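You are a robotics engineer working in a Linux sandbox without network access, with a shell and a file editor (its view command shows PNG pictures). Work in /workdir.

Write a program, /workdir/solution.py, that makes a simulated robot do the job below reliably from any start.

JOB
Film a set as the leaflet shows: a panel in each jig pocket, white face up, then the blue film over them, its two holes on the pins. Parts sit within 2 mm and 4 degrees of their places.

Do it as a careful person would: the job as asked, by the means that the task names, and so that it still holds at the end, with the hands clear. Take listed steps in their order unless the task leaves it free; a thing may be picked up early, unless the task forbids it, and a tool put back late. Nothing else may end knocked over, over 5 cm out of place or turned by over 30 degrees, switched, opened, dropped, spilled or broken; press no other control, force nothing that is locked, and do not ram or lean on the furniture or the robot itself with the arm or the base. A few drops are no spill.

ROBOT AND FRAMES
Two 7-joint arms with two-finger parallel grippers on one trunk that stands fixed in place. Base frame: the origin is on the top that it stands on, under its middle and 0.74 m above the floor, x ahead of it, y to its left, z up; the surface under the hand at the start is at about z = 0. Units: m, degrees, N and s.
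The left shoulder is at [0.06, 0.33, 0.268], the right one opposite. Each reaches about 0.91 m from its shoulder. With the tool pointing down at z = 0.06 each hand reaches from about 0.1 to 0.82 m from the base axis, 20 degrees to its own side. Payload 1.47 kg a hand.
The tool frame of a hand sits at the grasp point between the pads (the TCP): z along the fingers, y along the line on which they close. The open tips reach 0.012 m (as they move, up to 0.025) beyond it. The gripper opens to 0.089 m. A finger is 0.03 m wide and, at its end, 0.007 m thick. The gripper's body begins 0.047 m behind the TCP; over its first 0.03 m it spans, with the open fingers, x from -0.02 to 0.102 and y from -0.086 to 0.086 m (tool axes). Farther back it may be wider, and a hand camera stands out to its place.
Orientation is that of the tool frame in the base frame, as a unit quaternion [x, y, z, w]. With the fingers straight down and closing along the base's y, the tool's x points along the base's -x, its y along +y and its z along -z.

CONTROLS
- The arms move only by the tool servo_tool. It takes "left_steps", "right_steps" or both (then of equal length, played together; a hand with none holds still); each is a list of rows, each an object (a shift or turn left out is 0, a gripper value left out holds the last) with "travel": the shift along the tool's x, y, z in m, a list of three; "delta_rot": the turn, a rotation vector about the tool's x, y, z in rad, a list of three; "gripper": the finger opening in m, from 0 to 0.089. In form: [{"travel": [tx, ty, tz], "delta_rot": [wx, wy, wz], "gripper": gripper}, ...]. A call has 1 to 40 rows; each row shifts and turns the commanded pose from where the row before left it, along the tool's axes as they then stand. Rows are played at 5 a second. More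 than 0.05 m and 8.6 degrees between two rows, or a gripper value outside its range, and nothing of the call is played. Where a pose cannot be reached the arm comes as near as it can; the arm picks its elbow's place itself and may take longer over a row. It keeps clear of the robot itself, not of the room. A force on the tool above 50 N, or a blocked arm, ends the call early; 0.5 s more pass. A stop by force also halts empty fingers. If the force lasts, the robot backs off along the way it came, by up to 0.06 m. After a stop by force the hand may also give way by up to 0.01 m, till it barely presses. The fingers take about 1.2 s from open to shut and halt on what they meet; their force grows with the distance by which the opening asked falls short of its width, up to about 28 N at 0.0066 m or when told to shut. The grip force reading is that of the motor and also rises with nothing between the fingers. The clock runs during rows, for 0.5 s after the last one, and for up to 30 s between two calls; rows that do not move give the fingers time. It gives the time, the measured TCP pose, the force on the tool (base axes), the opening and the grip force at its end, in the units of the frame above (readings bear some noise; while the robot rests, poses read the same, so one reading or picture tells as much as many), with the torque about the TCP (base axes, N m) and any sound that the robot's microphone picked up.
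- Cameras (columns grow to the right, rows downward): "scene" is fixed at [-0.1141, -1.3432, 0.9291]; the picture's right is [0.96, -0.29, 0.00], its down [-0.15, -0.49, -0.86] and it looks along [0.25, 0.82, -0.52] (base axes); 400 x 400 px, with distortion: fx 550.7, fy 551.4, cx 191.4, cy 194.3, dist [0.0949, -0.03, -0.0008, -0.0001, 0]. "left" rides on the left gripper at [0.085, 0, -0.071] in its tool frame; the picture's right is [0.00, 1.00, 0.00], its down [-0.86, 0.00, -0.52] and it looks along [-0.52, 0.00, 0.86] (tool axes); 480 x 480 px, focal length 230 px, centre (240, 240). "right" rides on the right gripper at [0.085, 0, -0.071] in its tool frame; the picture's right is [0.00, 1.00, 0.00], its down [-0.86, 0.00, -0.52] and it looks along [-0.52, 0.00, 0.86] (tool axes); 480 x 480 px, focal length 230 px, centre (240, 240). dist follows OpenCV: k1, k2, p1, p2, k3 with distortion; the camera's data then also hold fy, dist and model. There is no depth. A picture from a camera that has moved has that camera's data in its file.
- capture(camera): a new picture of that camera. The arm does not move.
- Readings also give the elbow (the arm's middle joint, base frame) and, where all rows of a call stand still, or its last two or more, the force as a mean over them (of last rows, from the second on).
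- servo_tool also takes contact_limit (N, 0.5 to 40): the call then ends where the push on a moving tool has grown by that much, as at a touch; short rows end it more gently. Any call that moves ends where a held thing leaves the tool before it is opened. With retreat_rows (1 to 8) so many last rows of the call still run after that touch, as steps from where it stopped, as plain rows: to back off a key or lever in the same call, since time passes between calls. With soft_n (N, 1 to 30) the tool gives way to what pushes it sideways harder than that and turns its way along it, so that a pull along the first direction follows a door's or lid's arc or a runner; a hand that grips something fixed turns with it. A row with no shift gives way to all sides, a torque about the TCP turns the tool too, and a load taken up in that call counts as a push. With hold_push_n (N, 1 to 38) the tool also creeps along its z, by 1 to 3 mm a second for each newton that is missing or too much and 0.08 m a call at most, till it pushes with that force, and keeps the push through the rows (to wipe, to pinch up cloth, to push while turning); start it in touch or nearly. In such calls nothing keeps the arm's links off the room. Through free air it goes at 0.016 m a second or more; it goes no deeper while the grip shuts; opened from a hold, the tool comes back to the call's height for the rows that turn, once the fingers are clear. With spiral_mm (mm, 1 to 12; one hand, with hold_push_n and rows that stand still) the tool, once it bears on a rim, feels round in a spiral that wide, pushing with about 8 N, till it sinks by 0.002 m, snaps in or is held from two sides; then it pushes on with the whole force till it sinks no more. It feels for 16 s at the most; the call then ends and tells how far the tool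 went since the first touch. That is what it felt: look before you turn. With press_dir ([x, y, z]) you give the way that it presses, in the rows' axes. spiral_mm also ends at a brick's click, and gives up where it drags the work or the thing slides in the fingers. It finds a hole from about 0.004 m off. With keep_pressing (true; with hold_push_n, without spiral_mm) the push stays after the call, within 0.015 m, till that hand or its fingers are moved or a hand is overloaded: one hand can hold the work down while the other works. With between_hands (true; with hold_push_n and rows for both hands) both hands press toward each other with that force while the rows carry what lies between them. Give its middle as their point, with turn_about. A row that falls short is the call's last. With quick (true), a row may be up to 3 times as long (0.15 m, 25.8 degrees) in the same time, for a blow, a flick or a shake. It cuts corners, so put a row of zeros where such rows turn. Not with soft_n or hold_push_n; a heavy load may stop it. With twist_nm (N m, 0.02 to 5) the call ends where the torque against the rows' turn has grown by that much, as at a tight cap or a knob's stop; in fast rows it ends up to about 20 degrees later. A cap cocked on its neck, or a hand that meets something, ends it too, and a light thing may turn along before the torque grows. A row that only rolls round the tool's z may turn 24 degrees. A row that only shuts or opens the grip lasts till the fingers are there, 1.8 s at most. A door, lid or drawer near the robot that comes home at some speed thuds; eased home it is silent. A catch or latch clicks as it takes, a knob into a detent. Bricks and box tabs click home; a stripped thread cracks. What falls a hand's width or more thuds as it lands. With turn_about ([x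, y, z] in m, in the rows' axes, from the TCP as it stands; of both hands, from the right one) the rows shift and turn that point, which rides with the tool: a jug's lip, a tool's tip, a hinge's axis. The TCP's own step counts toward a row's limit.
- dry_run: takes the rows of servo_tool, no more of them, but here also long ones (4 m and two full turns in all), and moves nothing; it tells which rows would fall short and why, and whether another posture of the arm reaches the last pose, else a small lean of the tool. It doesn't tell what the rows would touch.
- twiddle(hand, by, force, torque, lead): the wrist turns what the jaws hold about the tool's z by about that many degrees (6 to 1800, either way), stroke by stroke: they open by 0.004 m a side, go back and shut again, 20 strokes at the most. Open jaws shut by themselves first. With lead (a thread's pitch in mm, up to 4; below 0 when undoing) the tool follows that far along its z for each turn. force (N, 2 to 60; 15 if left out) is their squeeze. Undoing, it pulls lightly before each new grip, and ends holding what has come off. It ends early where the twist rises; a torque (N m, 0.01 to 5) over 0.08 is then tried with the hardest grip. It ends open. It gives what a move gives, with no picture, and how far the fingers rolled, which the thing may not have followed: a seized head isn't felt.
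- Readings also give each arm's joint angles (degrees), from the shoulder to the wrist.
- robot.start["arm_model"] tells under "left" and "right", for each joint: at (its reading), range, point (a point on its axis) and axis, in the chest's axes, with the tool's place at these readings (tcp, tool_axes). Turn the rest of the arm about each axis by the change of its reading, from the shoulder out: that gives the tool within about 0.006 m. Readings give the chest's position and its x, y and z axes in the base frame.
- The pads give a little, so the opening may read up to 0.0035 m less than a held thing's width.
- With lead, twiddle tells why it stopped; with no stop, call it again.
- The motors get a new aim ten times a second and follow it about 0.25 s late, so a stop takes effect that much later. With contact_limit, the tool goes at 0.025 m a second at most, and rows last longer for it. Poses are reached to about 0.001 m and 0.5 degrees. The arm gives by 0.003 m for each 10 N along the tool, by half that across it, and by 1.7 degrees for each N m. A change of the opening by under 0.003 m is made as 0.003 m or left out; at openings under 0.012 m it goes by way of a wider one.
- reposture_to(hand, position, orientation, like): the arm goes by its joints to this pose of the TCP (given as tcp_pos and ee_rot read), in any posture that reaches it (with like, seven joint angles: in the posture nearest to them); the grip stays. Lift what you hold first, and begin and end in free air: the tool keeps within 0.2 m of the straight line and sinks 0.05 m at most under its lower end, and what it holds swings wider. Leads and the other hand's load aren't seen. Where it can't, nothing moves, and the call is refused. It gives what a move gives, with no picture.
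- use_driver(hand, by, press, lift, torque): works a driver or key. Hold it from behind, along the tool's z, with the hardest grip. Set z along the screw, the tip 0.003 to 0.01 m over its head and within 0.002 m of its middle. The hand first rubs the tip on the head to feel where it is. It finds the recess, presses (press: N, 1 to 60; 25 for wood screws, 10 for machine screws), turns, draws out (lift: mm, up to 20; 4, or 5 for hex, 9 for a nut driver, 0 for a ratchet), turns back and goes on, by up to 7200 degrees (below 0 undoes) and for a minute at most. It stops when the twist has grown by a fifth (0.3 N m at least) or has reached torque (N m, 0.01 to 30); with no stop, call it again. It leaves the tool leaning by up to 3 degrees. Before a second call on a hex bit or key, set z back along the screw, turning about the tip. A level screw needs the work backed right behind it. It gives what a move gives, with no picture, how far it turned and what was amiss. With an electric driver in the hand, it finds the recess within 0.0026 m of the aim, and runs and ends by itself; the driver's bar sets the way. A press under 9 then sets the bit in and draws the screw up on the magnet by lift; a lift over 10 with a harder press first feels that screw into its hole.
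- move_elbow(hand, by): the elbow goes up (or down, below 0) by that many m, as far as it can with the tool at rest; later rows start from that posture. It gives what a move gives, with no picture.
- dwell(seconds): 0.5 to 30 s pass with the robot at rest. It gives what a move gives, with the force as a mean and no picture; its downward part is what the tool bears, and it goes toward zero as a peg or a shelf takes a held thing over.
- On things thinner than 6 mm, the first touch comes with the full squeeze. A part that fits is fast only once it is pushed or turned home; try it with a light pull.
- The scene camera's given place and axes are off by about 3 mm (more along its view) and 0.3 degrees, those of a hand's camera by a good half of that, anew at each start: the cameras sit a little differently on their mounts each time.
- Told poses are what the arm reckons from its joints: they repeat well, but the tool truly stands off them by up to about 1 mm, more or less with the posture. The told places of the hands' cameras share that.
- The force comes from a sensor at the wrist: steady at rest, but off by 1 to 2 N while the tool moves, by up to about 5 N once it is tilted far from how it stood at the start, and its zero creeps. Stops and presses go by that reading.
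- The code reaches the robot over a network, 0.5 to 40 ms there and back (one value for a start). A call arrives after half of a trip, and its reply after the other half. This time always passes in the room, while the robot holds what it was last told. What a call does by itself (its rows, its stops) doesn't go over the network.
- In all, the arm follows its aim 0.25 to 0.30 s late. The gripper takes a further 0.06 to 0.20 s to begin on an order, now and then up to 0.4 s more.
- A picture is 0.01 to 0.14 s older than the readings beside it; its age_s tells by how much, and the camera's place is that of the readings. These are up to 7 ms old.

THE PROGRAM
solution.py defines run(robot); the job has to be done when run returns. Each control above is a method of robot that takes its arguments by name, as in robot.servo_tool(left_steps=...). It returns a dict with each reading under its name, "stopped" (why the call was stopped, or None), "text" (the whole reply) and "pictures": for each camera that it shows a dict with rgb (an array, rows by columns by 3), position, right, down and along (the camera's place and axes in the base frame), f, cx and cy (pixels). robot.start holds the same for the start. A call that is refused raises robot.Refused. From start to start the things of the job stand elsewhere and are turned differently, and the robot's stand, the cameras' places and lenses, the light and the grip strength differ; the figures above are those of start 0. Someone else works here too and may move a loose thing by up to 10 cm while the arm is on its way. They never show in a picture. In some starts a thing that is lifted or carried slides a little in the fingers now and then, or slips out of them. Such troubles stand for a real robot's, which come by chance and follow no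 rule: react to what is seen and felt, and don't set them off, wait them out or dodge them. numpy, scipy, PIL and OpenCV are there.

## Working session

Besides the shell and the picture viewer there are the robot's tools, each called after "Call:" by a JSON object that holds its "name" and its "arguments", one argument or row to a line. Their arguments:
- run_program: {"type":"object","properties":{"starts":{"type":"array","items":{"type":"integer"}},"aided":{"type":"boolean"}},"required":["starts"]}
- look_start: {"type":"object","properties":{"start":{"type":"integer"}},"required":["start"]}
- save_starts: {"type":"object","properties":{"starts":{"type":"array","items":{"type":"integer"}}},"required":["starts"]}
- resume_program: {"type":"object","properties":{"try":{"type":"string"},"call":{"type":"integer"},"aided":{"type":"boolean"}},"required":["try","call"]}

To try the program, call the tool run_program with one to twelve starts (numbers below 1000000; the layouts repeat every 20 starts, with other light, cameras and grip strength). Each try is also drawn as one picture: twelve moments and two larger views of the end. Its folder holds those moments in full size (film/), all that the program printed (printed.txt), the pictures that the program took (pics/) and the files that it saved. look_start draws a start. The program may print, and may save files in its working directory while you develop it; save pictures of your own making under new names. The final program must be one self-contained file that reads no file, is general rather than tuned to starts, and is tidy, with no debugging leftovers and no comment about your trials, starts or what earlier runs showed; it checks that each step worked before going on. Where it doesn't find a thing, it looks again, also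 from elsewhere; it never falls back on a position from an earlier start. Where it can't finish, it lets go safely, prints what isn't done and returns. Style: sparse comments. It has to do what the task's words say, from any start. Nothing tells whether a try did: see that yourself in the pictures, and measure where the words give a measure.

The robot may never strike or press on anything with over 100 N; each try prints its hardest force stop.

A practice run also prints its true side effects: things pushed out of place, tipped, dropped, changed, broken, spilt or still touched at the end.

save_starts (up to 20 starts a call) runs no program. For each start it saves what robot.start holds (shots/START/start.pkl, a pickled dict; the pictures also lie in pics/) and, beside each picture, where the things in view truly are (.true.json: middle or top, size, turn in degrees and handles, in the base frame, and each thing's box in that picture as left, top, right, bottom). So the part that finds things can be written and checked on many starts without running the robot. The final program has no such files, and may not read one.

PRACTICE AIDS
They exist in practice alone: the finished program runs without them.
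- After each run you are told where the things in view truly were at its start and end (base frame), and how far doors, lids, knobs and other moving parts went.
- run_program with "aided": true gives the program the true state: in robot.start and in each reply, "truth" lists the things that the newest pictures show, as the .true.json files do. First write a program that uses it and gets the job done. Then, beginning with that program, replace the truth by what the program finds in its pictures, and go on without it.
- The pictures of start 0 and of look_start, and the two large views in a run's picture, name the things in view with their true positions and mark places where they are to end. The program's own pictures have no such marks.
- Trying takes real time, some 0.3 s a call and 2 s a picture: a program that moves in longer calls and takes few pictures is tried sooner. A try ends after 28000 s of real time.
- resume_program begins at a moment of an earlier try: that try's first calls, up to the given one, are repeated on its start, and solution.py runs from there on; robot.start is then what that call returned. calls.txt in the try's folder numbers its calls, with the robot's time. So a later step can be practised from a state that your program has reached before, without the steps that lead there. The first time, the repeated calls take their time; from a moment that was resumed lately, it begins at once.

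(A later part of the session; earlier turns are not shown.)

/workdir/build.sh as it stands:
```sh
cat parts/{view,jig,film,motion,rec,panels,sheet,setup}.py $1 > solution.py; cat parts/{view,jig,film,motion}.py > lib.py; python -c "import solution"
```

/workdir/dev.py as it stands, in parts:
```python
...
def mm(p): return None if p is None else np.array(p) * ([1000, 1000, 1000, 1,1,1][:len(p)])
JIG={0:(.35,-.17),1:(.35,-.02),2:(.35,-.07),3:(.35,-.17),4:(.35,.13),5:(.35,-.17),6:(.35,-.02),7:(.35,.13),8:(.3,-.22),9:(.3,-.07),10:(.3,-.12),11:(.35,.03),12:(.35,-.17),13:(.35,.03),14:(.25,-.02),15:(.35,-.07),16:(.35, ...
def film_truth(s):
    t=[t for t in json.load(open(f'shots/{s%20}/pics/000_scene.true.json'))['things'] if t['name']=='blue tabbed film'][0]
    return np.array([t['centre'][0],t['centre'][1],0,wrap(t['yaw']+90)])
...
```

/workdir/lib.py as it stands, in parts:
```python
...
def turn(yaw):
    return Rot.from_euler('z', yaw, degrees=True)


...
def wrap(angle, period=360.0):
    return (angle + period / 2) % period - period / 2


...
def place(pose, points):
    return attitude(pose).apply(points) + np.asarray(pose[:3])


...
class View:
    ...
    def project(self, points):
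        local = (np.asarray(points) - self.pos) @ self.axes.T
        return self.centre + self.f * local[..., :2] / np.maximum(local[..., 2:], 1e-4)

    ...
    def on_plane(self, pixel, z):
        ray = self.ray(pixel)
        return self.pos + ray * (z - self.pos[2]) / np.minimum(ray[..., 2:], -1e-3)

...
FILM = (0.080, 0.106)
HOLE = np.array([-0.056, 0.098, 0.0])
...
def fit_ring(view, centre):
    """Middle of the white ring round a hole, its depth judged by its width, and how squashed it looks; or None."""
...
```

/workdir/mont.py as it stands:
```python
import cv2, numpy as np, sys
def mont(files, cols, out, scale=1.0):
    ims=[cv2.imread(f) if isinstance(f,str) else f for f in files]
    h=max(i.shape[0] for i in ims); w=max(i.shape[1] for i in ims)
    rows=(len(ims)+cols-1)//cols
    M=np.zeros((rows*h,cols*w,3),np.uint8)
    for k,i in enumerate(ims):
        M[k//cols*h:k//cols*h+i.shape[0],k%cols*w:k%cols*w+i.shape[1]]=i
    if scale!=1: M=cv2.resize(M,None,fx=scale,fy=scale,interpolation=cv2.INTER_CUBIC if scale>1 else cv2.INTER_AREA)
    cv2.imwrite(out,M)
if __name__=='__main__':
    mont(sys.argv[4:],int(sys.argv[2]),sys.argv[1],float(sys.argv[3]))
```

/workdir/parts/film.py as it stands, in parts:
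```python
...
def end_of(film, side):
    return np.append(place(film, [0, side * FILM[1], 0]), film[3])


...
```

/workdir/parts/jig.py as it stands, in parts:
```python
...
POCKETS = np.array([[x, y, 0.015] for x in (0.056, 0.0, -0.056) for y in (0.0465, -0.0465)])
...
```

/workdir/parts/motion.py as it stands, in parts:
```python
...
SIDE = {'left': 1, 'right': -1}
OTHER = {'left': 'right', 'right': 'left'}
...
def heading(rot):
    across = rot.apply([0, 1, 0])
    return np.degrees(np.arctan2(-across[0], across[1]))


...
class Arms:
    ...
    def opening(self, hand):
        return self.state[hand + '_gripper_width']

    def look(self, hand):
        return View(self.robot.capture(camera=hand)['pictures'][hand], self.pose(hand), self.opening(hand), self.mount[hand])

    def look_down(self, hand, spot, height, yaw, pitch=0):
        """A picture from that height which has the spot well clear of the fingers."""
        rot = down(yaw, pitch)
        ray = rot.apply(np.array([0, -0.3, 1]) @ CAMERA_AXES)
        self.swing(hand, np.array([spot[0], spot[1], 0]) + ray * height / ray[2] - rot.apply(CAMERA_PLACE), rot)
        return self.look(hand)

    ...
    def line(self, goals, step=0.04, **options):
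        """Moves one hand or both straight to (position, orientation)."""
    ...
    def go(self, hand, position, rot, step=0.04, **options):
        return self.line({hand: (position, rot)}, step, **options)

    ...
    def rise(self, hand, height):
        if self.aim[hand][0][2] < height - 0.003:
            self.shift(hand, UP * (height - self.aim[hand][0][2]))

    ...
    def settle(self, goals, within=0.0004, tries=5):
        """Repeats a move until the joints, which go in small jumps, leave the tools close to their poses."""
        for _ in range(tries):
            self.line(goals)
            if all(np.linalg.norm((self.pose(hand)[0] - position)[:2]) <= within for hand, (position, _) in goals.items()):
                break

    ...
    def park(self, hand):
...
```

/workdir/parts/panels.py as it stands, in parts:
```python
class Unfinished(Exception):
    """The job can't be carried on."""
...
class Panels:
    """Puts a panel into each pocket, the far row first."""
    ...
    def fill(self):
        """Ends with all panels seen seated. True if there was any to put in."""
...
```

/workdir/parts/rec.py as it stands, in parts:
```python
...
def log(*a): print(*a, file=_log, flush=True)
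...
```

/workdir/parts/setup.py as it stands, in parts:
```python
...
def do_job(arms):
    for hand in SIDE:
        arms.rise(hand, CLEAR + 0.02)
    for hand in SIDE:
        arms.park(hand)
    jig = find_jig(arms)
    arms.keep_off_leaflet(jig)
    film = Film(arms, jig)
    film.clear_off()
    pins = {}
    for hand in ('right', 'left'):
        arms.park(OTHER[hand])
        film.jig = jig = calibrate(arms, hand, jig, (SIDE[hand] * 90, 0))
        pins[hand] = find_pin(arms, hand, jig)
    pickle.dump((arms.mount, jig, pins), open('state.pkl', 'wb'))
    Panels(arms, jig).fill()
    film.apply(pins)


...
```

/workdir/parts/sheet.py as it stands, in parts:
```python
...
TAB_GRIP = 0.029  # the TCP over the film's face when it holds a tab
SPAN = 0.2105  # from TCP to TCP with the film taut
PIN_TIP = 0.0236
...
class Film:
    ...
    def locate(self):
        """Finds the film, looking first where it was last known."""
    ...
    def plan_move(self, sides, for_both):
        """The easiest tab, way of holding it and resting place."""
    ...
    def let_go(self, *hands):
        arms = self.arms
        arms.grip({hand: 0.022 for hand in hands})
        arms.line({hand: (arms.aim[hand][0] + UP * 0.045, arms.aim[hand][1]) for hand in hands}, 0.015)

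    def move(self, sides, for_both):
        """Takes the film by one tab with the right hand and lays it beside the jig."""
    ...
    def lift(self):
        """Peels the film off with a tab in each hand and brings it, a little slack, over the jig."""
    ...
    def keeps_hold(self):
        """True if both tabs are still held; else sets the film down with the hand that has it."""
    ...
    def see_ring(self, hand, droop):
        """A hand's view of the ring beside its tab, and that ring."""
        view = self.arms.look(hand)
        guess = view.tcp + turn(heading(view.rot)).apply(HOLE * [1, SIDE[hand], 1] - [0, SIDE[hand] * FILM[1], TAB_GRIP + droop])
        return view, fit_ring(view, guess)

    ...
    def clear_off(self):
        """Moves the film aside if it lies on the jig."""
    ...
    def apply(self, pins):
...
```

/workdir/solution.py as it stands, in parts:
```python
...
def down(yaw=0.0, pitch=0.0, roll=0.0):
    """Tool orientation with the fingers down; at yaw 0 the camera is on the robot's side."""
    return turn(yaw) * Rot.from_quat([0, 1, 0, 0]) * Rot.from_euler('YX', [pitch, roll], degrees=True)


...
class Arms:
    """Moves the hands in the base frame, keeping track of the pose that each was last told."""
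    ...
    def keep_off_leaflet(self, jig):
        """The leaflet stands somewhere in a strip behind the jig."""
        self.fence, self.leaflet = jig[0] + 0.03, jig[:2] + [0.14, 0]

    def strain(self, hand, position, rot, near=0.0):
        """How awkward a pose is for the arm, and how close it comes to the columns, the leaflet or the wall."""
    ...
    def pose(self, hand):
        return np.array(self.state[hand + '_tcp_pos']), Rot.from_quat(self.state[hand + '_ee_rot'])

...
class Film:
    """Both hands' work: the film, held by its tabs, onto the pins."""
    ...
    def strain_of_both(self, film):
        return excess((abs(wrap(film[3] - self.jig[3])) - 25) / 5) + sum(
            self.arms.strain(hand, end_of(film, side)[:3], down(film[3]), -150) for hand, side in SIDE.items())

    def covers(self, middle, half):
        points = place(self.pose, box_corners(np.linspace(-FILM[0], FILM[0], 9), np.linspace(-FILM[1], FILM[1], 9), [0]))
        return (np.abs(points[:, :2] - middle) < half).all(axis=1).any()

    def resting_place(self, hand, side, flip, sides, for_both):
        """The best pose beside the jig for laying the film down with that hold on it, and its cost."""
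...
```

```bash
cd /workdir && cat parts/sheet.py; cat job_g2.py; cat dev.py
```

```text
SURVEY = (('right', (0.42, -0.42), -90), ('right', (0.1, -0.56), -180), ('right', (0.25, -0.2), -45),
          ('right', (0.55, -0.5), -60), ('left', (0.3, 0.1), 45), ('left', (0.3, 0.4), 90))
TAB_GRIP = 0.029  # the TCP over the film's face when it holds a tab
SPAN = 0.2105  # from TCP to TCP with the film taut
PIN_TIP = 0.0236
CARRY = 0.08  # at this height the drooping sides of the spread film clear the pins
SIDE_BY_SIDE = 0.27  # the tray lies so far to the jig's left, the board so far to its right


def both_tabs(film, span):
    return {hand: (place(film, [0, side * span / 2, TAB_GRIP]), down(film[3])) for hand, side in SIDE.items()}


class Film:
    """Both hands' work: the film, held by its tabs, onto the pins."""

    def __init__(self, arms, jig):
        self.arms, self.jig = arms, jig
        self.pose = None

    def locate(self):
        """Finds the film, looking first where it was last known."""
        arms, views = self.arms, []
        plan, again = list(SURVEY), 2
        if self.pose is not None:
            plan[:0] = self.viewpoints(self.pose)
        while plan:
            hand, spot, yaw = plan.pop(0)
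            self.free_the_way(hand)
            views = views[-2:] + [arms.look_down(hand, spot, 0.42, yaw, 15)]
            score, rough = spot_film(views, spot, 0.32)
            self.pose = read_film(views, rough) if score > 0.55 else None
            log('film', round(score, 2), mm(rough), mm(self.pose))
            if self.pose is not None:
                return
            if score > 0.45 and again:
                plan[:0], again = self.viewpoints(rough), again - 1
        raise Unfinished('the film was not found lying flat')

    def viewpoints(self, film):
        hand = 'left' if film[1] > 0 else 'right'
        return [(hand, film[:2], polar(hand, film)[1] + SIDE[hand] * yaw) for yaw in (60, 120)]

    def free_the_way(self, hand):
        self.arms.rise(hand, CLEAR)
        self.arms.park(OTHER[hand])

    def strain_of_both(self, film):
        return excess((abs(wrap(film[3] - self.jig[3])) - 25) / 5) + sum(
            self.arms.strain(hand, end_of(film, side)[:3], down(film[3]), -150) for hand, side in SIDE.items())

    def covers(self, middle, half):
        points = place(self.pose, box_corners(np.linspace(-FILM[0], FILM[0], 9), np.linspace(-FILM[1], FILM[1], 9), [0]))
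        return (np.abs(points[:, :2] - middle) < half).all(axis=1).any()

    def resting_place(self, hand, side, flip, sides, for_both):
        """The best pose beside the jig for laying the film down with that hold on it, and its cost."""
        options = []
        for beside, dx, dy, yaw in itertools.product(sides, (-0.03, 0, 0.02), (-0.03, 0), (-24, -12, 0, 12, 24)):
            goal = self.jig + [dx, beside * (SIDE_BY_SIDE + dy), 0.01, yaw]
            start, end = end_of(goal, -0.6 * side)[:3], end_of(goal, side)[:3]
            near = wrist(hand, end, goal[3] + flip)
            laying = sum(self.arms.strain(hand, position, down(goal[3] + flip), near) for position in (start, end))
            uneven = abs(dx) * 10 + abs(dy) * 10 + abs(yaw) / 30 + 0.3 * (beside > 0)
            options.append((laying + uneven + for_both * self.strain_of_both(goal), goal))
        return min(options, key=lambda option: option[0])

    def plan_move(self, sides, for_both):
        """The easiest tab, way of holding it and resting place."""
        options = []
        for side, flip in itertools.product((1, -1), (0, 180)):
            cost, goal = self.resting_place('right', side, flip, sides, for_both)
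            options.append((cost + self.arms.strain('right', end_of(self.pose, side)[:3], down(self.pose[3] + flip)), side, flip, goal))
        log('  plans', [(round(float(o[0]), 1), o[1], o[2], mm(o[3]).round().tolist()) for o in sorted(options, key=lambda option: option[0])[:1]])
        return min(options, key=lambda option: option[0])[1:]

    def reach_tab(self, hand, side, flip=0, near=None):
        """Brings the open fingers down on both sides of a tab. Gives the pose of its foot, or None."""
        arms, end, views, seen = self.arms, end_of(self.pose, side), [], None
        arms.grip({hand: 0.04})
        arms.swing(hand, np.append(end[:2], max(arms.aim[hand][0][2], 0.15)), down(end[3] + flip), near=near)
        for height, pitch in ((0.11, 0), (0.075, 0), (0.11, -12), (0.11, 12)):
            if seen is None or not pitch:
                arms.go(hand, end[:3] + UP * height, down(end[3] + flip, pitch))
                views.append(arms.look(hand))
                seen = fit_end(views, end, side)
                log('  end', hand, mm(end), mm(seen))
                end = end if seen is None else seen
        rot = down(end[3] + flip)
        if seen is not None:
            arms.go(hand, end[:3] + UP * 0.06, rot)
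        if seen is None or not arms.reached(hand, end[:3] + UP * 0.06):
            return None
        arms.go(hand, end[:3] + UP * 0.012, rot, 0.002, contact_limit=2.0)
        log('  touch', mm(arms.pose(hand)[0] - end[:3]), arms.force(hand))
        end[2] = arms.pose(hand)[0][2] - tip_reach(0.04)
        arms.settle({hand: (end[:3] + UP * TAB_GRIP, rot)}, 0.001, 2)
        return end

    def holds(self, hand):
        return self.arms.opening(hand) > 0.0003

    def let_go(self, *hands):
        arms = self.arms
        arms.grip({hand: 0.022 for hand in hands})
        arms.line({hand: (arms.aim[hand][0] + UP * 0.045, arms.aim[hand][1]) for hand in hands}, 0.015)

    def move(self, sides, for_both):
        """Takes the film by one tab with the right hand and lays it beside the jig."""
        side, flip, goal = self.plan_move(sides, for_both)
        self.free_the_way('right')
        if self.reach_tab('right', side, flip) is not None:
            self.arms.grip({'right': 0.0})
            if self.holds('right'):
                if self.hang('right', turn(self.pose[3]).apply([0, -side * 0.1, 0])):
                    self.roll_down('right', side, flip, goal)
        self.let_go('right')

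    def hang(self, hand, inward):
        """Peels the film off from its held end and draws it back behind the fence."""
        arms = self.arms
        position, rot = arms.aim[hand]
        top = np.append((position + inward)[:2], CLEAR)
        radius = polar(hand, top)[0]
        top[:2] += (top[:2] - SHOULDER[hand]) * (np.clip(radius, 0.23, 0.64) / radius - 1)
        return arms.go(hand, top, rot, 0.012, contact_limit=30) and arms.go(hand, np.array([min(top[0], arms.fence), *top[1:]]), rot, 0.02)

    def roll_down(self, hand, side, flip, goal):
        """Lays the hanging film from its free end on, drawing it straight."""
        arms, yaw = self.arms, goal[3] + flip
        start, end = end_of(goal, -0.6 * side)[:3], end_of(goal, side)[:3]
        if self.holds(hand):
            arms.swing(hand, np.append(start[:2], CLEAR), down(yaw), 0.02, wrist(hand, end, yaw))
        if self.holds(hand):
            arms.go(hand, start + UP * (TAB_GRIP + 0.215), down(yaw), 0.015)
            arms.go(hand, end_of(goal, 0.8 * side)[:3] + UP * (TAB_GRIP + 0.022), down(yaw), 0.012)
            arms.go(hand, end + UP * (TAB_GRIP + 0.004), down(yaw), 0.003, contact_limit=4.0)
            self.pose = goal
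        log('  laid', arms.opening(hand), arms.force(hand), mm(arms.pose(hand)[0] - end))

    def lift(self):
        """Peels the film off with a tab in each hand and brings it, a little slack, over the jig."""
        arms, ends = self.arms, {}
        for hand in SIDE:
            arms.park(hand)
        for hand, side in SIDE.items():
            ends[hand] = self.reach_tab(hand, side, near=-150)
            if ends[hand] is None:
                return self.let_go(*ends)
        arms.grip({hand: 0.0 for hand in SIDE})
        if not all(self.holds(hand) for hand in SIDE):
            return self.let_go(*SIDE)
        middle = (ends['left'] + ends['right']) / 2
        for pose, slack, step in ((middle + [0, 0, 0.05, 0], 0.024, 0.005), ([*middle[:2], CARRY, middle[3]], 0.005, 0.005),
                                  (self.jig + [0, 0, CARRY, 0], 0.005, 0.015)):
            arms.line(both_tabs(pose, SPAN - slack), step)
            log('  lift', [(arms.opening(hand), arms.force(hand)) for hand in SIDE])
            if not self.keeps_hold():
                return False
        return True

    def keeps_hold(self):
        """True if both tabs are still held; else sets the film down with the hand that has it."""
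        held = [hand for hand in SIDE if self.holds(hand)]
        if len(held) == 2:
            return True
        self.let_go(*[hand for hand in SIDE if hand not in held])
        for hand in held:
            side = SIDE[hand]
            self.arms.park(OTHER[hand])
            if self.hang(hand, np.array([0, -side * 0.1, 0])):
                self.roll_down(hand, side, 0, self.resting_place(hand, side, 0, (1, -1), True)[1])
            self.let_go(hand)
        return False

    def see_ring(self, hand, droop):
        """A hand's view of the ring beside its tab, and that ring."""
        view = self.arms.look(hand)
        guess = view.tcp + turn(heading(view.rot)).apply(HOLE * [1, SIDE[hand], 1] - [0, SIDE[hand] * FILM[1], TAB_GRIP + droop])
        return view, fit_ring(view, guess)

    def lay(self, pins):
        """Brings each hole over its pin, feels them on, lowers the film and lets go."""
        arms = self.arms
        across = turn(self.jig[3]).apply([0, 1, 0])
        shifts = {hand: np.zeros(3) for hand in SIDE}

        def hold_at(height):
            goals = both_tabs(self.jig + [0, 0, height, 0], SPAN)
            arms.settle({hand: (position + shifts[hand], rot) for hand, (position, rot) in goals.items()}, 0.0004, 3)
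            return {hand: (arms.pose(hand)[0] - goals[hand][0]) * [1, 1, 0] for hand in SIDE}

        def pull():
            return (arms.force('right') - arms.force('left')) @ across / 2

        idle = pull()
        for _ in range(3):
            reached, worst = hold_at(0.06), 0
            for hand in SIDE:
                view, ring = self.see_ring(hand, 0.012)
                if ring is not None:
                    # A drooping ring swings back along the camera's line of sight as the film flattens.
                    level = view.on_plane(view.project(ring[:3]), view.tcp[2] - TAB_GRIP)
                    off = np.array([level[0], ring[1], 0]) - pins[hand] * [1, 1, 0]
                    shifts[hand], worst = reached[hand] - off + [0.0005, 0, 0], max(worst, np.abs(off).max())
                    log('  ring', hand, mm(ring[:3] - pins[hand]), mm(off), pull() - idle)
            if worst < 0.0015:
                break
        for _ in range(5):
            hold_at(0.06)
            log('  pull', pull() - idle)
            if pull() - idle > 1.0:
                break
            for hand, side in SIDE.items():
                shifts[hand] += across * side * 0.0004
        for attempt in range(10):
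            if not self.keeps_hold():
                return
            reached, threaded = hold_at(0.0185), 0
            for hand in SIDE:
                view, ring = self.see_ring(hand, -0.002)
                log('  pin', hand, None if ring is None else (mm(ring[:3] - pins[hand]), round(ring[3], 3)), pull() - idle)
                if ring is None:
                    shifts[hand] += turn(90 * attempt + 45).apply([0.0015, 0, 0])
                elif ring[2] + 0.1 * ring[3] > PIN_TIP:
                    off = (view.on_plane(view.project(ring[:3]), PIN_TIP) - pins[hand]) * [1, 1, 0]
                    shifts[hand] = reached[hand] - off * (1 + 0.0004 / np.linalg.norm(off))
                else:
                    threaded += 1
            if threaded == 2:
                break
        hold_at(POCKETS[0, 2])
        self.let_go(*SIDE)
        self.pose = self.jig + [0, 0, POCKETS[0, 2], 0]

    def on_pins(self, pins):
        """True if both rings lie down round their pins, seen at a slant."""
        self.arms.park('right')
        self.arms.rise('left', 0.1)
        doubtful = [place(self.jig, HOLE * [1, side, 1] + [0, 0, 0.0155]) for side in (1, -1)]
        for offset, yaw in (((-0.01, 0), 0), ((-0.04, 0), 20), ((-0.03, 0.02), 45)):
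            view = self.arms.look_down('left', self.jig[:2] + offset, 0.17, yaw, 10)
            rings = [fit_ring(view, pin) for pin in doubtful]
            log('  check', [None if r is None else mm(view.on_plane(view.project(r[:3]), p[2]) - p) for r, p in zip(rings, doubtful)])
            doubtful = [pin for pin, ring in zip(doubtful, rings)
                        if ring is None or np.linalg.norm(view.on_plane(view.project(ring[:3]), pin[2]) - pin) > 0.0022]
            if not doubtful:
                return True
        return False

    def clear_off(self):
        """Moves the film aside if it lies on the jig."""
        for _ in range(4):
            self.locate()
            if not self.covers(self.jig[:2], (0.1, 0.125)):
                return
            self.move((-1,), False)
        raise Unfinished('the film could not be taken off the jig, and no panel is in')

    def apply(self, pins):
        for _ in range(10):
            self.locate()
            log('  strain', self.strain_of_both(self.pose))
            if self.strain_of_both(self.pose) > 6:
                self.move((1, -1), True)
            elif self.lift():
                self.lay(pins)
                if self.on_pins(pins):
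                    return
        raise Unfinished('the film is not on the pins')


def run(robot):
    arms = Arms(robot)
    arms.mount, jig, pins = pickle.load(open('/workdir/runs/022_start18/state.pkl', 'rb'))
    film = Film(arms, jig)
    shifts = {hand: np.zeros(3) for hand in SIDE}
    def hold_at(height):
        goals = both_tabs(jig + [0, 0, height, 0], SPAN)
        arms.settle({hand: (position + shifts[hand], rot) for hand, (position, rot) in goals.items()}, 0.0004, 3)
        return {hand: (arms.pose(hand)[0] - goals[hand][0]) * [1, 1, 0] for hand in SIDE}
    droop = {h: 0.015 for h in SIDE}
    for h in (0.06, 0.055, 0.05, 0.047, 0.044, 0.041, 0.038, 0.035, 0.032, 0.029, 0.026, 0.023, 0.02):
        reached = hold_at(h)
        res = []
        for hand in SIDE:
            view, ring = film.see_ring(hand, droop[hand])
            if ring is not None:
                droop[hand] = h - ring[2]
                if ring[2] > 0.025:
                    shifts[hand] = reached[hand] - (ring[:3] - pins[hand]) * [1, 1, 0]
            res += [mm(reached[hand][:2]).round(1), None if ring is None else (mm(ring[:3] - pins[hand] * [1, 1, 0]).round(1), round(float(ring[3]), 2)), arms.force(hand)]
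        log(h, *res)
import pickle,cv2,glob,numpy as np,json
from mont import mont
def L(run,n):
    return pickle.load(open(f'runs/{run}/{n}.pkl','rb'))[0]
def proj(pic,P):
    d=np.asarray(P,float)-pic['position']
    z=d@pic['along']
    return np.stack([pic['cx']+pic['f']*(d@pic['right'])/z,pic['cy']+pic['f']*(d@pic['down'])/z],-1)
def ortho(pic,x0,x1,y0,y1,z,res,grid=0.01):
    xs=np.arange(x1,x0,-res); ys=np.arange(y1,y0,-res)
    X,Y=np.meshgrid(xs,ys,indexing='ij')
    uv=proj(pic,np.stack([X,Y,np.full_like(X,z)],-1)).astype(np.float32)
    im=cv2.remap(np.ascontiguousarray(pic['rgb'][:,:,::-1]),uv[...,0]-.5,uv[...,1]-.5,cv2.INTER_CUBIC)
    if grid:
        for x in np.arange(np.ceil(x0/grid)*grid,x1,grid):
            r=int(round((x1-x)/res)); cv2.line(im,(0,r),(12,r),(0,255,255),1); cv2.putText(im,f'{x*1000:.0f}',(14,r+4),0,.35,(0,255,255))
            for y in np.arange(np.ceil(y0/grid)*grid,y1,grid):
                c=int(round((y1-y)/res)); im[max(r-1,0):r+1,max(c-1,0):c+1]=(0,0,255)
        for y in np.arange(np.ceil(y0/grid)*grid,y1,grid):
            c=int(round((y1-y)/res)); cv2.line(im,(c,0),(c,12),(0,255,255),1); cv2.putText(im,f'{y*1000:.0f}',(c-10,24),0,.35,(0,255,255))
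    return im
from lib import *
np.set_printoptions(suppress=True, precision=2, linewidth=200)
def V(run,n,m=None):
    d=glob.glob(f'runs/{run:03d}_*')[0] if isinstance(run,int) else 'runs/'+run
    t=pickle.load(open(glob.glob(f'{d}/v{n:03d}*.pkl')[0],'rb'))
    R=Rot.from_matrix(np.array([t[0]['right'],t[0]['down'],t[0]['along']]).T@CAMERA_AXES)
    return View(t[0],t[3] if len(t)>3 else (t[0]['position']-R.apply(CAMERA_PLACE),R),t[1],m if m is not None else t[2] if len(t)>2 else np.zeros(3))
def mm(p): return None if p is None else np.array(p) * ([1000, 1000, 1000, 1,1,1][:len(p)])
JIG={0:(.35,-.17),1:(.35,-.02),2:(.35,-.07),3:(.35,-.17),4:(.35,.13),5:(.35,-.17),6:(.35,-.02),7:(.35,.13),8:(.3,-.22),9:(.3,-.07),10:(.3,-.12),11:(.35,.03),12:(.35,-.17),13:(.35,.03),14:(.25,-.02),15:(.35,-.07),16:(.35,.03),17:(.3,-.12),18:(.35,-.17),19:(.25,-.07)}
def film_truth(s):
    t=[t for t in json.load(open(f'shots/{s%20}/pics/000_scene.true.json'))['things'] if t['name']=='blue tabbed film'][0]
    return np.array([t['centre'][0],t['centre'][1],0,wrap(t['yaw']+90)])
def SV(s,n): return V(f'{11 if s<30 else 12:03d}_start{s}',n)
```

```bash
cd /workdir && ls runs | tail -12 && grep -v "view\|short" runs/024_*/log.txt | cut -c1-230 | head -30; cat runs/024_*/calls.txt | head -5; ls start0/pics
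```

```text
019_start14
019_start6
019_start8
020_start14
021_start0
022_start14
022_start18
022_start19
022_start4
023_start18
024_start18
025_start18
0.06 [ 0.3 -0.2] (array([ 6.2,  0.7, 48.5]), -0.0) [ 0.6 -1.2  0.5] [-0.2  0.1] (array([ 6.9,  0.9, 36.1]), 0.0) [-0.6  1.1  0.1]
0.055 [-6.1 -0.8] (array([-0.3,  0.3, 43.8]), 0.0) [-1.2 -1.9  0.4] [-7.  -1.5] (array([-0.3,  0.2, 32.1]), 0.01) [ 1.6  1.8 -0.7]
0.05 [-5.5 -1.6] (array([ 0.2, -0.1, 37.7]), -0.0) [-2.2 -0.8  0.4] [-7.3 -1.4] (array([-0.9, -0.4, 27.3]), -0.0) [2.5 0.6 0.1]
0.047 [-6.  -1.7] (array([ 0.1, -0.3, 35. ]), 0.0) [-1.4 -0.3  0.6] [-6.3 -0.7] (array([-0.9,  0.3, 26. ]), -0.02) [ 1.7 -0.3 -0.2]
0.044 [-6.1 -1.6] (array([-0.9, -0.7, 32.3]), 0.0) [ 0.1 -0.4  0.6] [-5.8 -1.1] (array([-0.6, -1. , 25.4]), -0.04) [ 0.3 -0.1 -0.2]
0.041 [-5.2 -0.5] (array([-0.5,  0.2, 30.7]), -0.02) [ 0.8 -0.4  0.6] [-5.4 -0.7] None [-0.2  0.  -0.1]
0.038 [-4.9 -0.5] (array([-1.1,  0.5, 29.2]), -0.02) [-1.1 -0.5  0.7] [-4.8 -0.2] None [1.9 0.4 0.1]
0.035 [-3.8 -0.6] (array([-0.5,  0.7, 27.4]), -0.04) [-1.5 -0.1  0.6] [-5.6 -0.3] (array([-3.3,  1.3, 24.3]), -0.04) [2.  0.2 0. ]
0.032 [-3.4 -1.5] None [-2.  -0.3  0.4] [-4.9  0.6] (array([-3.2,  1.8, 25. ]), -0.02) [ 2.7 -0.2 -0.1]
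0.029 [-3.4 -1.2] (array([-1.3,  0.4, 25.1]), -0.04) [-1.8 -0.5  0.4] [-5.4 -0.3] (array([-3.8,  1.3, 24.9]), 0.01) [ 2.4 -0.1  0. ]
0.026 [-2.  -1.9] (array([-0.5, -0. , 23.6]), -0.04) [-2.6  1.3  0.6] [-4.9 -0.4] (array([-2.8,  1.1, 25.3]), 0.06) [ 3.  -1.4  0.1]
0.023 [-2.5 -1.4] (array([-1.5, -0.3, 21.6]), -0.04) [-3.3  1.1  0.8] [-2.6 -0.8] (array([-1.1, -0.1, 19.7]), 0.03) [-2.1  0.5  0. ]
0.02 [-2.4 -1.6] (array([-0.9, -0.8, 20. ]), -0.02) [ 0.7 -0.2  0.4] [-1.5 -2. ] (array([ 0.4, -1. , 16. ]), 0.01) [-2.2  0.6  3.6]
1 0.8 s servo_tool
2 1.8 s servo_tool
3 5.0 s servo_tool
4 5.9 s move_elbow
5 9.1 s servo_tool
000_left.json
000_left.png
000_right.json
000_right.png
000_scene.json
000_scene.png
```

View /workdir/start0/pics/000_scene.png

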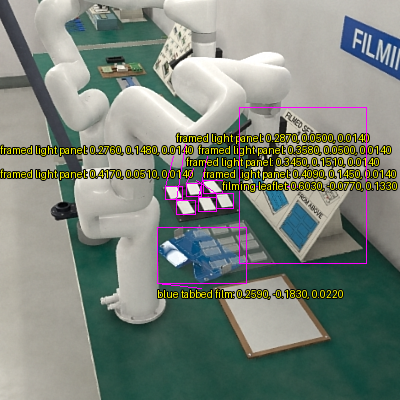

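```bash
cd /workdir && sed -i '/if DEBUG/d; /^DEBUG = False/d' parts/film.py parts/jig.py && bash build.sh && cat > t10.py <<'E'
from dev import *
import solution as S
class R: pass
for s in range(20):
    st=pickle.load(open(f'shots/{s}/start.pkl','rb'))
    r=R(); r.start=st
    a=S.Arms(r); jig=np.array([*JIG[s],0,0]); a.keep_off_leaflet(jig)
    f=S.Film(a,jig); f.pose=film_truth(s)
    c=[min(f.resting_place('right',side,flip,(b,),True)[0]+a.strain('right',S.end_of(f.pose,side)[:3],S.down(f.pose[3]+flip)) for side in (1,-1) for flip in (0,180)) for b in (-1,1)]
    print(s,JIG[s],mm(f.pose).round(),'covers',f.covers(jig[:2],(0.1,0.125)),'strain',round(f.strain_of_both(f.pose),1),'board/tray',np.round(c,1))
E
python t10.py
```

```text
0 (0.35, -0.17) [ 259. -183.    0.   21.] covers True strain 2.2 board/tray [10.5  0.3]
1 (0.35, -0.02) [ 216. -538.    0. -171.] covers False strain 1044.3 board/tray [0.8 4.7]
2 (0.35, -0.07) [ 618. -460.    0.   84.] covers False strain 267.8 board/tray [1.9 2. ]
3 (0.35, -0.17) [ 153. -578.    0. -145.] covers False strain 764.5 board/tray [10.5  0.3]
4 (0.35, 0.13) [ 194. -142.    0.  -13.] covers False strain 42.1 board/tray [ 0.  47.3]
5 (0.35, -0.17) [ 171. -493.    0.   80.] covers False strain 228.1 board/tray [10.1  0.3]
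6 (0.35, -0.02) [ 522. -535.    0.   17.] covers False strain 77.9 board/tray [0.9 2. ]
7 (0.35, 0.13) [ 595. -350.    0. -115.] covers False strain 466.4 board/tray [ 0.4 32.8]
8 (0.3, -0.22) [  22. -554.    0. -121.] covers False strain 488.9 board/tray [19.8  0.3]
9 (0.3, -0.07) [ 554. -449.    0.  -64.] covers False strain 167.7 board/tray [4.4 2. ]
10 (0.3, -0.12) [  30. -561.    0.  -45.] covers False strain 102.8 board/tray [5.6 0.4]
11 (0.35, 0.03) [ 560. -441.    0.   46.] covers False strain 76.6 board/tray [0.4 6.9]
12 (0.35, -0.17) [ 166. -550.    0.   19.] covers False strain 66.1 board/tray [10.1  0.3]
13 (0.35, 0.03) [ 222. -357.    0. -175.] covers False strain 995.7 board/tray [ 3.3 15.4]
14 (0.25, -0.02) [ 409. -361.    0.   83.] covers False strain 186.6 board/tray [10.8  7.9]
15 (0.35, -0.07) [ 465. -599.    0.   88.] covers False strain 352.4 board/tray [1.2 0.6]
16 (0.35, 0.03) [ 436. -498.    0.  -70.] covers False strain 172.6 board/tray [0.4 6.9]
17 (0.3, -0.12) [  21. -545.    0. -137.] covers False strain 667.8 board/tray [4.  0.4]
18 (0.35, -0.17) [ 145. -473.    0.   92.] covers False strain 297.2 board/tray [11.   1.1]
19 (0.25, -0.07) [ -13. -539.    0.   56.] covers False strain 180.6 board/tray [12.9  2.5]
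```

```bash
cd /workdir && python - <<'E'
s=open('parts/sheet.py').read()
a=s.index("        middle = (ends['left'] + ends['right']) / 2")
b=s.index("    def keeps_hold(self):")
s=s[:a]+'''        start = (ends['left'] + ends['right']) / 2
        route = [(start + [0, 0, 0.05, 0], 0.024, 0.005), (at_height(start, LOW), 0.005, 0.005)]
        if not self.nearly_on():
            tops = [at_height(start + share * (self.jig - start), HIGH) for share in (0, 0.15, 0.3, 0.45)]
            top = min(tops, key=lambda top: self.strain_of_both(top) + 20 * np.linalg.norm((top - start)[:2]))
            route += [(top, 0.005, 0.02), (at_height(self.jig, HIGH), 0.005, 0.02)]
        for pose, slack, step in route + [(at_height(self.jig, LOW), 0.005, 0.02)]:
            arms.line(both_tabs(pose, SPAN - slack), step)
            log('  lift', mm(pose).round(), [(arms.opening(hand), arms.force(hand)) for hand in SIDE])
            if not self.keeps_hold():
                return False
        return True

'''+s[b:]
a=s.index("    def see_ring(self, hand, droop):")
s=s[:a]+'''    def see_ring(self, hand, droop):
        """The ring beside a held tab, or None."""
        view = self.arms.look(hand)
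        from_tab = HOLE * [1, SIDE[hand], 1] - [0, SIDE[hand] * FILM[1], TAB_GRIP + droop]
        return fit_ring(view, view.tcp + turn(heading(view.rot)).apply(from_tab))

    def lay(self, pins):
        """Lowers the film step by step, steering each ring onto its pin, and lets go. True if both were seen on."""
        arms, across = self.arms, turn(self.jig[3]).apply([0, 1, 0])
        goals = both_tabs(at_height(self.jig, 0.06), SPAN)
        idle = {hand: arms.force(hand) for hand in SIDE}
        droop, threaded, landed = dict.fromkeys(SIDE, 0.015), dict.fromkeys(SIDE, False), {}
        for step in range(26):
            arms.settle(goals, 0.0004, 3)
            if not self.keeps_hold():
                return False
            force = {hand: arms.force(hand) - idle[hand] for hand in SIDE}
            ease = 0.0003 * max((force['right'] - force['left']) @ across / 2 - 1.5, 0)
            heights = {hand: goals[hand][0][2] - TAB_GRIP for hand in SIDE}
            for hand, height in heights.items():
                ring, shift, sink = self.see_ring(hand, droop[hand]), -SIDE[hand] * ease * across, 0.002
                if ring is not None:
                    off = (ring[:3] - pins[hand]) * [1, 1, 0]
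                    shift, droop[hand] = shift - off, height - ring[2]
                    threaded[hand] = ring[2] < PIN_TIP - 0.0015 and np.linalg.norm(off) < 0.0022
                    sink = max(ring[2] - PIN_TIP - 0.006, 0.003 if np.linalg.norm(off) < 0.0018 else 0.001)
                landed[hand] = force[hand][2] > 1.5 or height < 0.0165
                if height < PIN_TIP and not threaded[hand]:
                    shift, sink = shift + turn(135 * step).apply([0.0007, 0, 0]), 0.0007
                if landed[hand] or (height < PIN_TIP and threaded[hand] and not threaded[OTHER[hand]]):
                    sink = 0
                height = max(height - sink, heights[OTHER[hand]] - 0.014)
                goals[hand] = np.append((arms.pose(hand)[0] + shift)[:2], height + TAB_GRIP), goals[hand][1]
                log('  lay', step, hand, round(heights[hand] * 1000, 1), None if ring is None else (mm(ring[:3] - pins[hand] * [1, 1, 0]).round(1), round(float(ring[3]), 2)), force[hand].round(1), 'T' * bool(threaded[hand]), 'L' * bool(landed[hand]))
            if all(threaded.values()) and all(landed.values()):
                break
        self.let_go(*SIDE)
        self.pose = at_height(self.jig, POCKETS[0, 2])
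        return all(threaded.values())

    def on_pins(self, threaded):
        """True if both rings lie down round their pins; a ring that can't be made out counts as it was last seen."""
        self.arms.park('right')
        self.arms.rise('left', 0.1)
        offs = {1: [], -1: []}
        for offset, yaw in (((-0.01, 0), 0), ((-0.04, 0), 20), ((-0.03, 0.02), 45), ((-0.03, -0.03), 30)):
            view = self.arms.look_down('left', self.jig[:2] + offset, 0.17, yaw, 10)
            for side, seen in offs.items():
                pin = place(self.jig, HOLE * [1, side, 1] + [0, 0, 0.0155])
                ring = fit_ring(view, pin)
                if ring is not None:
                    seen.append(np.linalg.norm(view.on_plane(view.project(ring[:3]), pin[2]) - pin))
            log('  check', {side: np.array(seen) * 1000 for side, seen in offs.items()})
            if all(seen and min(seen) < 0.0022 for seen in offs.values()):
                return True
        return all(min(seen) < 0.0022 if seen else threaded for seen in offs.values())

    def nearly_on(self):
        return np.linalg.norm((self.pose - self.jig)[:2]) < 0.015 and abs(wrap(self.pose[3] - self.jig[3])) < 8

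    def make_ready(self, panels_in):
        """Gets the film off the jig and to where both hands can take it, if such a place is free. True if it was moved."""
        for moves in range(5):
            self.locate()
            if panels_in and self.nearly_on():
                return moves > 0
            on_jig = self.covers(self.jig[:2], (0.1, 0.125))
            log('  strain', self.strain_of_both(self.pose), on_jig)
            if self.strain_of_both(self.pose) < 6 and not on_jig:
                return moves > 0
            plan = self.plan_move((1, -1), True)
            if not panels_in and plan[2][1] > self.jig[1]:
                if not on_jig:
                    return moves > 0
                plan = self.plan_move((-1,), False)
            self.move(*plan)
        raise Unfinished('the film could not be laid out beside the jig')

    def put_on(self, pins):
        return bool(self.lift()) and self.on_pins(self.lay(pins))
'''
s=s.replace("CARRY = 0.08  # at this height the drooping sides of the spread film clear the pins\n",
"LOW = 0.08  # at this height the drooping sides of the spread film clear the pins\nHIGH = 0.26  # and at this height it clears the panels even if it hangs from one tab\n")
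s=s.replace('''def both_tabs(film, span):''','''def at_height(pose, z):
    return np.array([pose[0], pose[1], z, pose[3]])


def both_tabs(film, span):''')
s=s.replace('''    def move(self, sides, for_both):
        """Takes the film by one tab with the right hand and lays it beside the jig."""
        side, flip, goal = self.plan_move(sides, for_both)
''','''    def move(self, side, flip, goal):
        """Takes the film by one tab with the right hand and lays it beside the jig."""
''')
s=s.replace("0.3 * (beside > 0)","1.5 * (beside > 0)")
open('parts/sheet.py','w').write(s)
s=open('parts/setup.py').read()
s=s.replace("    film.clear_off()\n","    film.make_ready(panels_in=False)\n")
s=s.replace('''    Panels(arms, jig).fill()
    film.apply(pins)
''','''    panels = Panels(arms, jig)
    panels.fill()
    for attempt in range(5):
        moved = film.make_ready(panels_in=True)
        if (moved or attempt) and not film.nearly_on() and panels.fill():
            film.make_ready(panels_in=True)
        if film.put_on(pins):
            return
    raise Unfinished('the film is not on the pins')
''')
open('parts/setup.py','w').write(s)
E
cat > job_h1.py <<'E'


def run(robot):
    arms = Arms(robot)
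    arms.mount, jig, pins = pickle.load(open('/workdir/runs/022_start18/state.pkl', 'rb'))
    film = Film(arms, jig)
    t = film.lay(pins)
    print(t, film.on_pins(t))
    for hand in SIDE: arms.park(hand)
E
bash build.sh job_h1.py
```

```text
(no output)
```

Call:
{"name": "resume_program", "arguments": {
  "try": "022_start18",
  "call": 304
}}

```text
start 18: the program ran to its end; ended at 497 s after 66 calls; force stops 0; side effects: none; picture: runs/026_start18/film.png
truly, at the start (base frame, m): framed light panel middle [0.414, 0.145, 0.014], turned -87.0 degrees; framed light panel middle [0.429, 0.047, 0.014], turned -92.0 degrees; framed light panel middle [0.349, 0.153, 0.014], turned -92.0 degrees; framed light panel middle [0.35, 0.046, 0.014], turned -91.0 degrees; framed light panel middle [0.293, 0.153, 0.014], turned -90.0 degrees; framed light panel middle [0.289, 0.047, 0.014], turned -88.0 degrees; blue tabbed film middle [0.145, -0.473, 0.016], turned 2.0 degrees; filming leaflet middle [0.581, -0.099, 0.133], turned -88.0 degrees
truly, at the end (base frame, m): blue tabbed film middle [0.351, -0.17, 0.029], turned -90.0 degrees
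True True
```

```bash
cd /workdir && grep -v "view\|short" runs/026_*/log.txt | cut -c1-130 | head -50
```

```text
  lay 0 left 60.0 (array([ 6.2,  0.7, 48.5]), -0.0) [-0.7 -1.3  0. ]  
  lay 0 right 60.0 (array([ 6.9,  0.9, 36.1]), 0.0) [0.6 1.4 0.3]  
  lay 1 left 46.0 (array([-0.1,  0.6, 34.8]), 0.0) [-2.3 -0.8  0.1]  
  lay 1 right 53.5 (array([ 0.1,  0.6, 29.8]), 0.0) [2.8 0.5 0.1]  
  lay 2 left 40.8 (array([-0.9,  0. , 30.4]), -0.02) [-2.3 -1.5  0.6]  
  lay 2 right 50.5 (array([-0.5, -0.2, 27.6]), -0.0) [3.  1.4 0.3]  
  lay 3 left 37.8 (array([-0.4, -0.1, 29.7]), -0.02) [-0.2  0.5  2. ]  L
  lay 3 right 47.5 (array([-0.5, -0.1, 26.4]), -0.02) [4.2 0.4 0. ]  
  lay 4 left 37.8 (array([-0.4, -0.3, 29.5]), -0.02) [-0.7  0.   1.9]  L
  lay 4 right 44.5 (array([-1.2, -0.5, 26.4]), -0.01) [3.8 0.1 0.1]  
  lay 5 left 37.8 (array([-0.1,  0.4, 29.3]), -0.02) [-2.6 -0.4 -0.1]  
  lay 5 right 41.5 None [2.8 0.2 0.2]  
  lay 6 left 34.8 None [-2.1 -0.4 -0.1]  
  lay 6 right 39.5 None [2.4 0.3 0. ]  
  lay 7 left 32.8 None [-2.5 -0.2  0.3]  
  lay 7 right 37.5 (array([-0.6,  0.5, 21.7]), -0.05) [ 2.7  0.2 -0.1] T 
  lay 8 left 30.8 (array([-0.6, -0.5, 25.2]), -0.04) [-1.6 -0.3  0.1]  
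  lay 8 right 34.5 (array([-0.8,  0.3, 21.5]), -0.04) [2.  0.4 0.1] T 
  lay 9 left 27.8 (array([-0.6, -0.3, 24.6]), -0.04) [-1.2 -0.4 -0.1]  
  lay 9 right 31.5 (array([-0.2, -0.2, 20.7]), -0.03) [1.4 0.6 0. ] T 
  lay 10 left 24.8 (array([-0.7, -0.1, 23.5]), -0.04) [-2.4 -1.4 -0.4]  
  lay 10 right 28.5 (array([-0.5, -0.5, 19.2]), -0.03) [0.9 1.3 0.1] T 
  lay 11 left 21.8 (array([-0.4, -0. , 22. ]), -0.02) [-3.6  0.1 -0.2] T 
  lay 11 right 25.5 (array([-0.4,  0.2, 18.5]), -0.01) [1.9 0.2 0.2] T 
  lay 12 left 18.8 (array([-0. , -0. , 21.4]), -0.01) [-3.9 -0.5  0.2] T 
  lay 12 right 22.5 (array([ 0.1, -0.2, 15.7]), -0.01) [1.5 1.  0.1] T 
  lay 13 left 15.8 (array([-0.2,  0.1, 21.3]), 0.01) [-5.6  0.9  2.4] T L
  lay 13 right 19.5 (array([ 0.4, -0.2, 15.5]), -0.01) [ 0.3 -0.6  5.5] T L
  check {1: array([0.46]), -1: array([0.91])}
```

View /workdir/runs/026_start18/film.png

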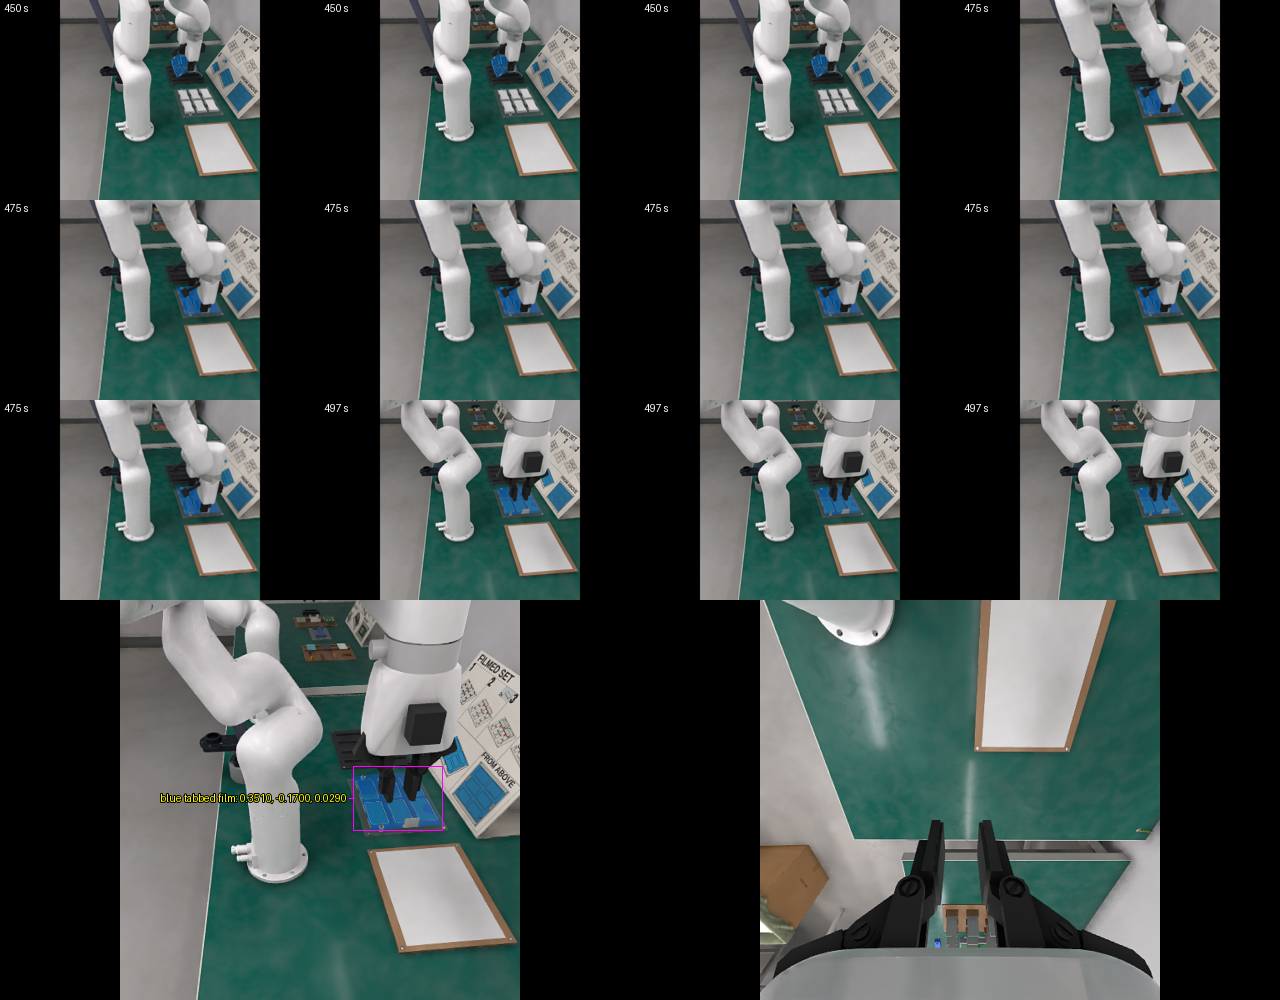

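```bash
cd /workdir && tail -8 runs/026_*/calls.txt; tail -5 runs/026_*/log.txt | cut -c1-200; ls runs/026_*/film; cat runs/026_*/printed.txt
```

```text
363 486.5 s servo_tool
364 487.5 s move_elbow
365 488.3 s servo_tool
366 489.5 s servo_tool
367 489.5 s capture
368 491.4 s servo_tool
369 496.3 s servo_tool
370 497.4 s move_elbow
  lay 13 left 15.8 (array([-0.2,  0.1, 21.3]), 0.01) [-5.6  0.9  2.4] T L
  [view] v027_right_see_ring t=478
  lay 13 right 19.5 (array([ 0.4, -0.2, 15.5]), -0.01) [ 0.3 -0.6  5.5] T L
  [view] v028_left_on_pins t=490
  check {1: array([0.46]), -1: array([0.91])}
00_450s.png
01_450s.png
02_450s.png
03_475s.png
04_475s.png
05_475s.png
06_475s.png
07_475s.png
08_475s.png
09_497s.png
10_497s.png
11_497s.png
True True
```

```bash
cd /workdir && python - <<'E'
s=open('parts/sheet.py').read()
s=s.replace('''        arms, across = self.arms, turn(self.jig[3]).apply([0, 1, 0])
        goals = both''','''        arms = self.arms
        goals = both''')
s=s.replace('''            force = {hand: arms.force(hand) - idle[hand] for hand in SIDE}
            ease = 0.0003 * max((force['right'] - force['left']) @ across / 2 - 1.5, 0)
''','')
s=s.replace('''                ring, shift, sink = self.see_ring(hand, droop[hand]), -SIDE[hand] * ease * across, 0.002
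''','''                force = arms.force(hand) - idle[hand]
                shift, sink = 0.0003 * (force - np.clip(force, -2, 2)), 0.002
                ring = self.see_ring(hand, droop[hand])
''')
s=s.replace('''                    shift, droop[hand] = shift - off, height - ring[2]
                    threaded[hand] = ring[2] < PIN_TIP - 0.0015 and np.linalg.norm(off) < 0.0022
''','''                    threaded[hand] = ring[2] < PIN_TIP - 0.0015 and np.linalg.norm(off) < 0.0022
                    shift, droop[hand] = shift - off * (0.5 if threaded[hand] else 1), height - ring[2]
''')
s=s.replace("force[hand][2] > 1.5","force[2] > 2.2").replace("force[hand].round(1)","force.round(1)")
open('parts/sheet.py','w').write(s)
s=open('parts/setup.py').read()
s=s.replace('''    for hand in SIDE:
        arms.park(hand)
    jig = find''','''    for hand in SIDE:
        arms.park(hand)
    jig = find''')
s=s.rstrip('\n')+"\n    log('end', [mm(arms.pose(h)[0]).round() for h in SIDE])\n"
open('parts/setup.py','w').write(s)
E
bash build.sh
```

```text
(no output)
```

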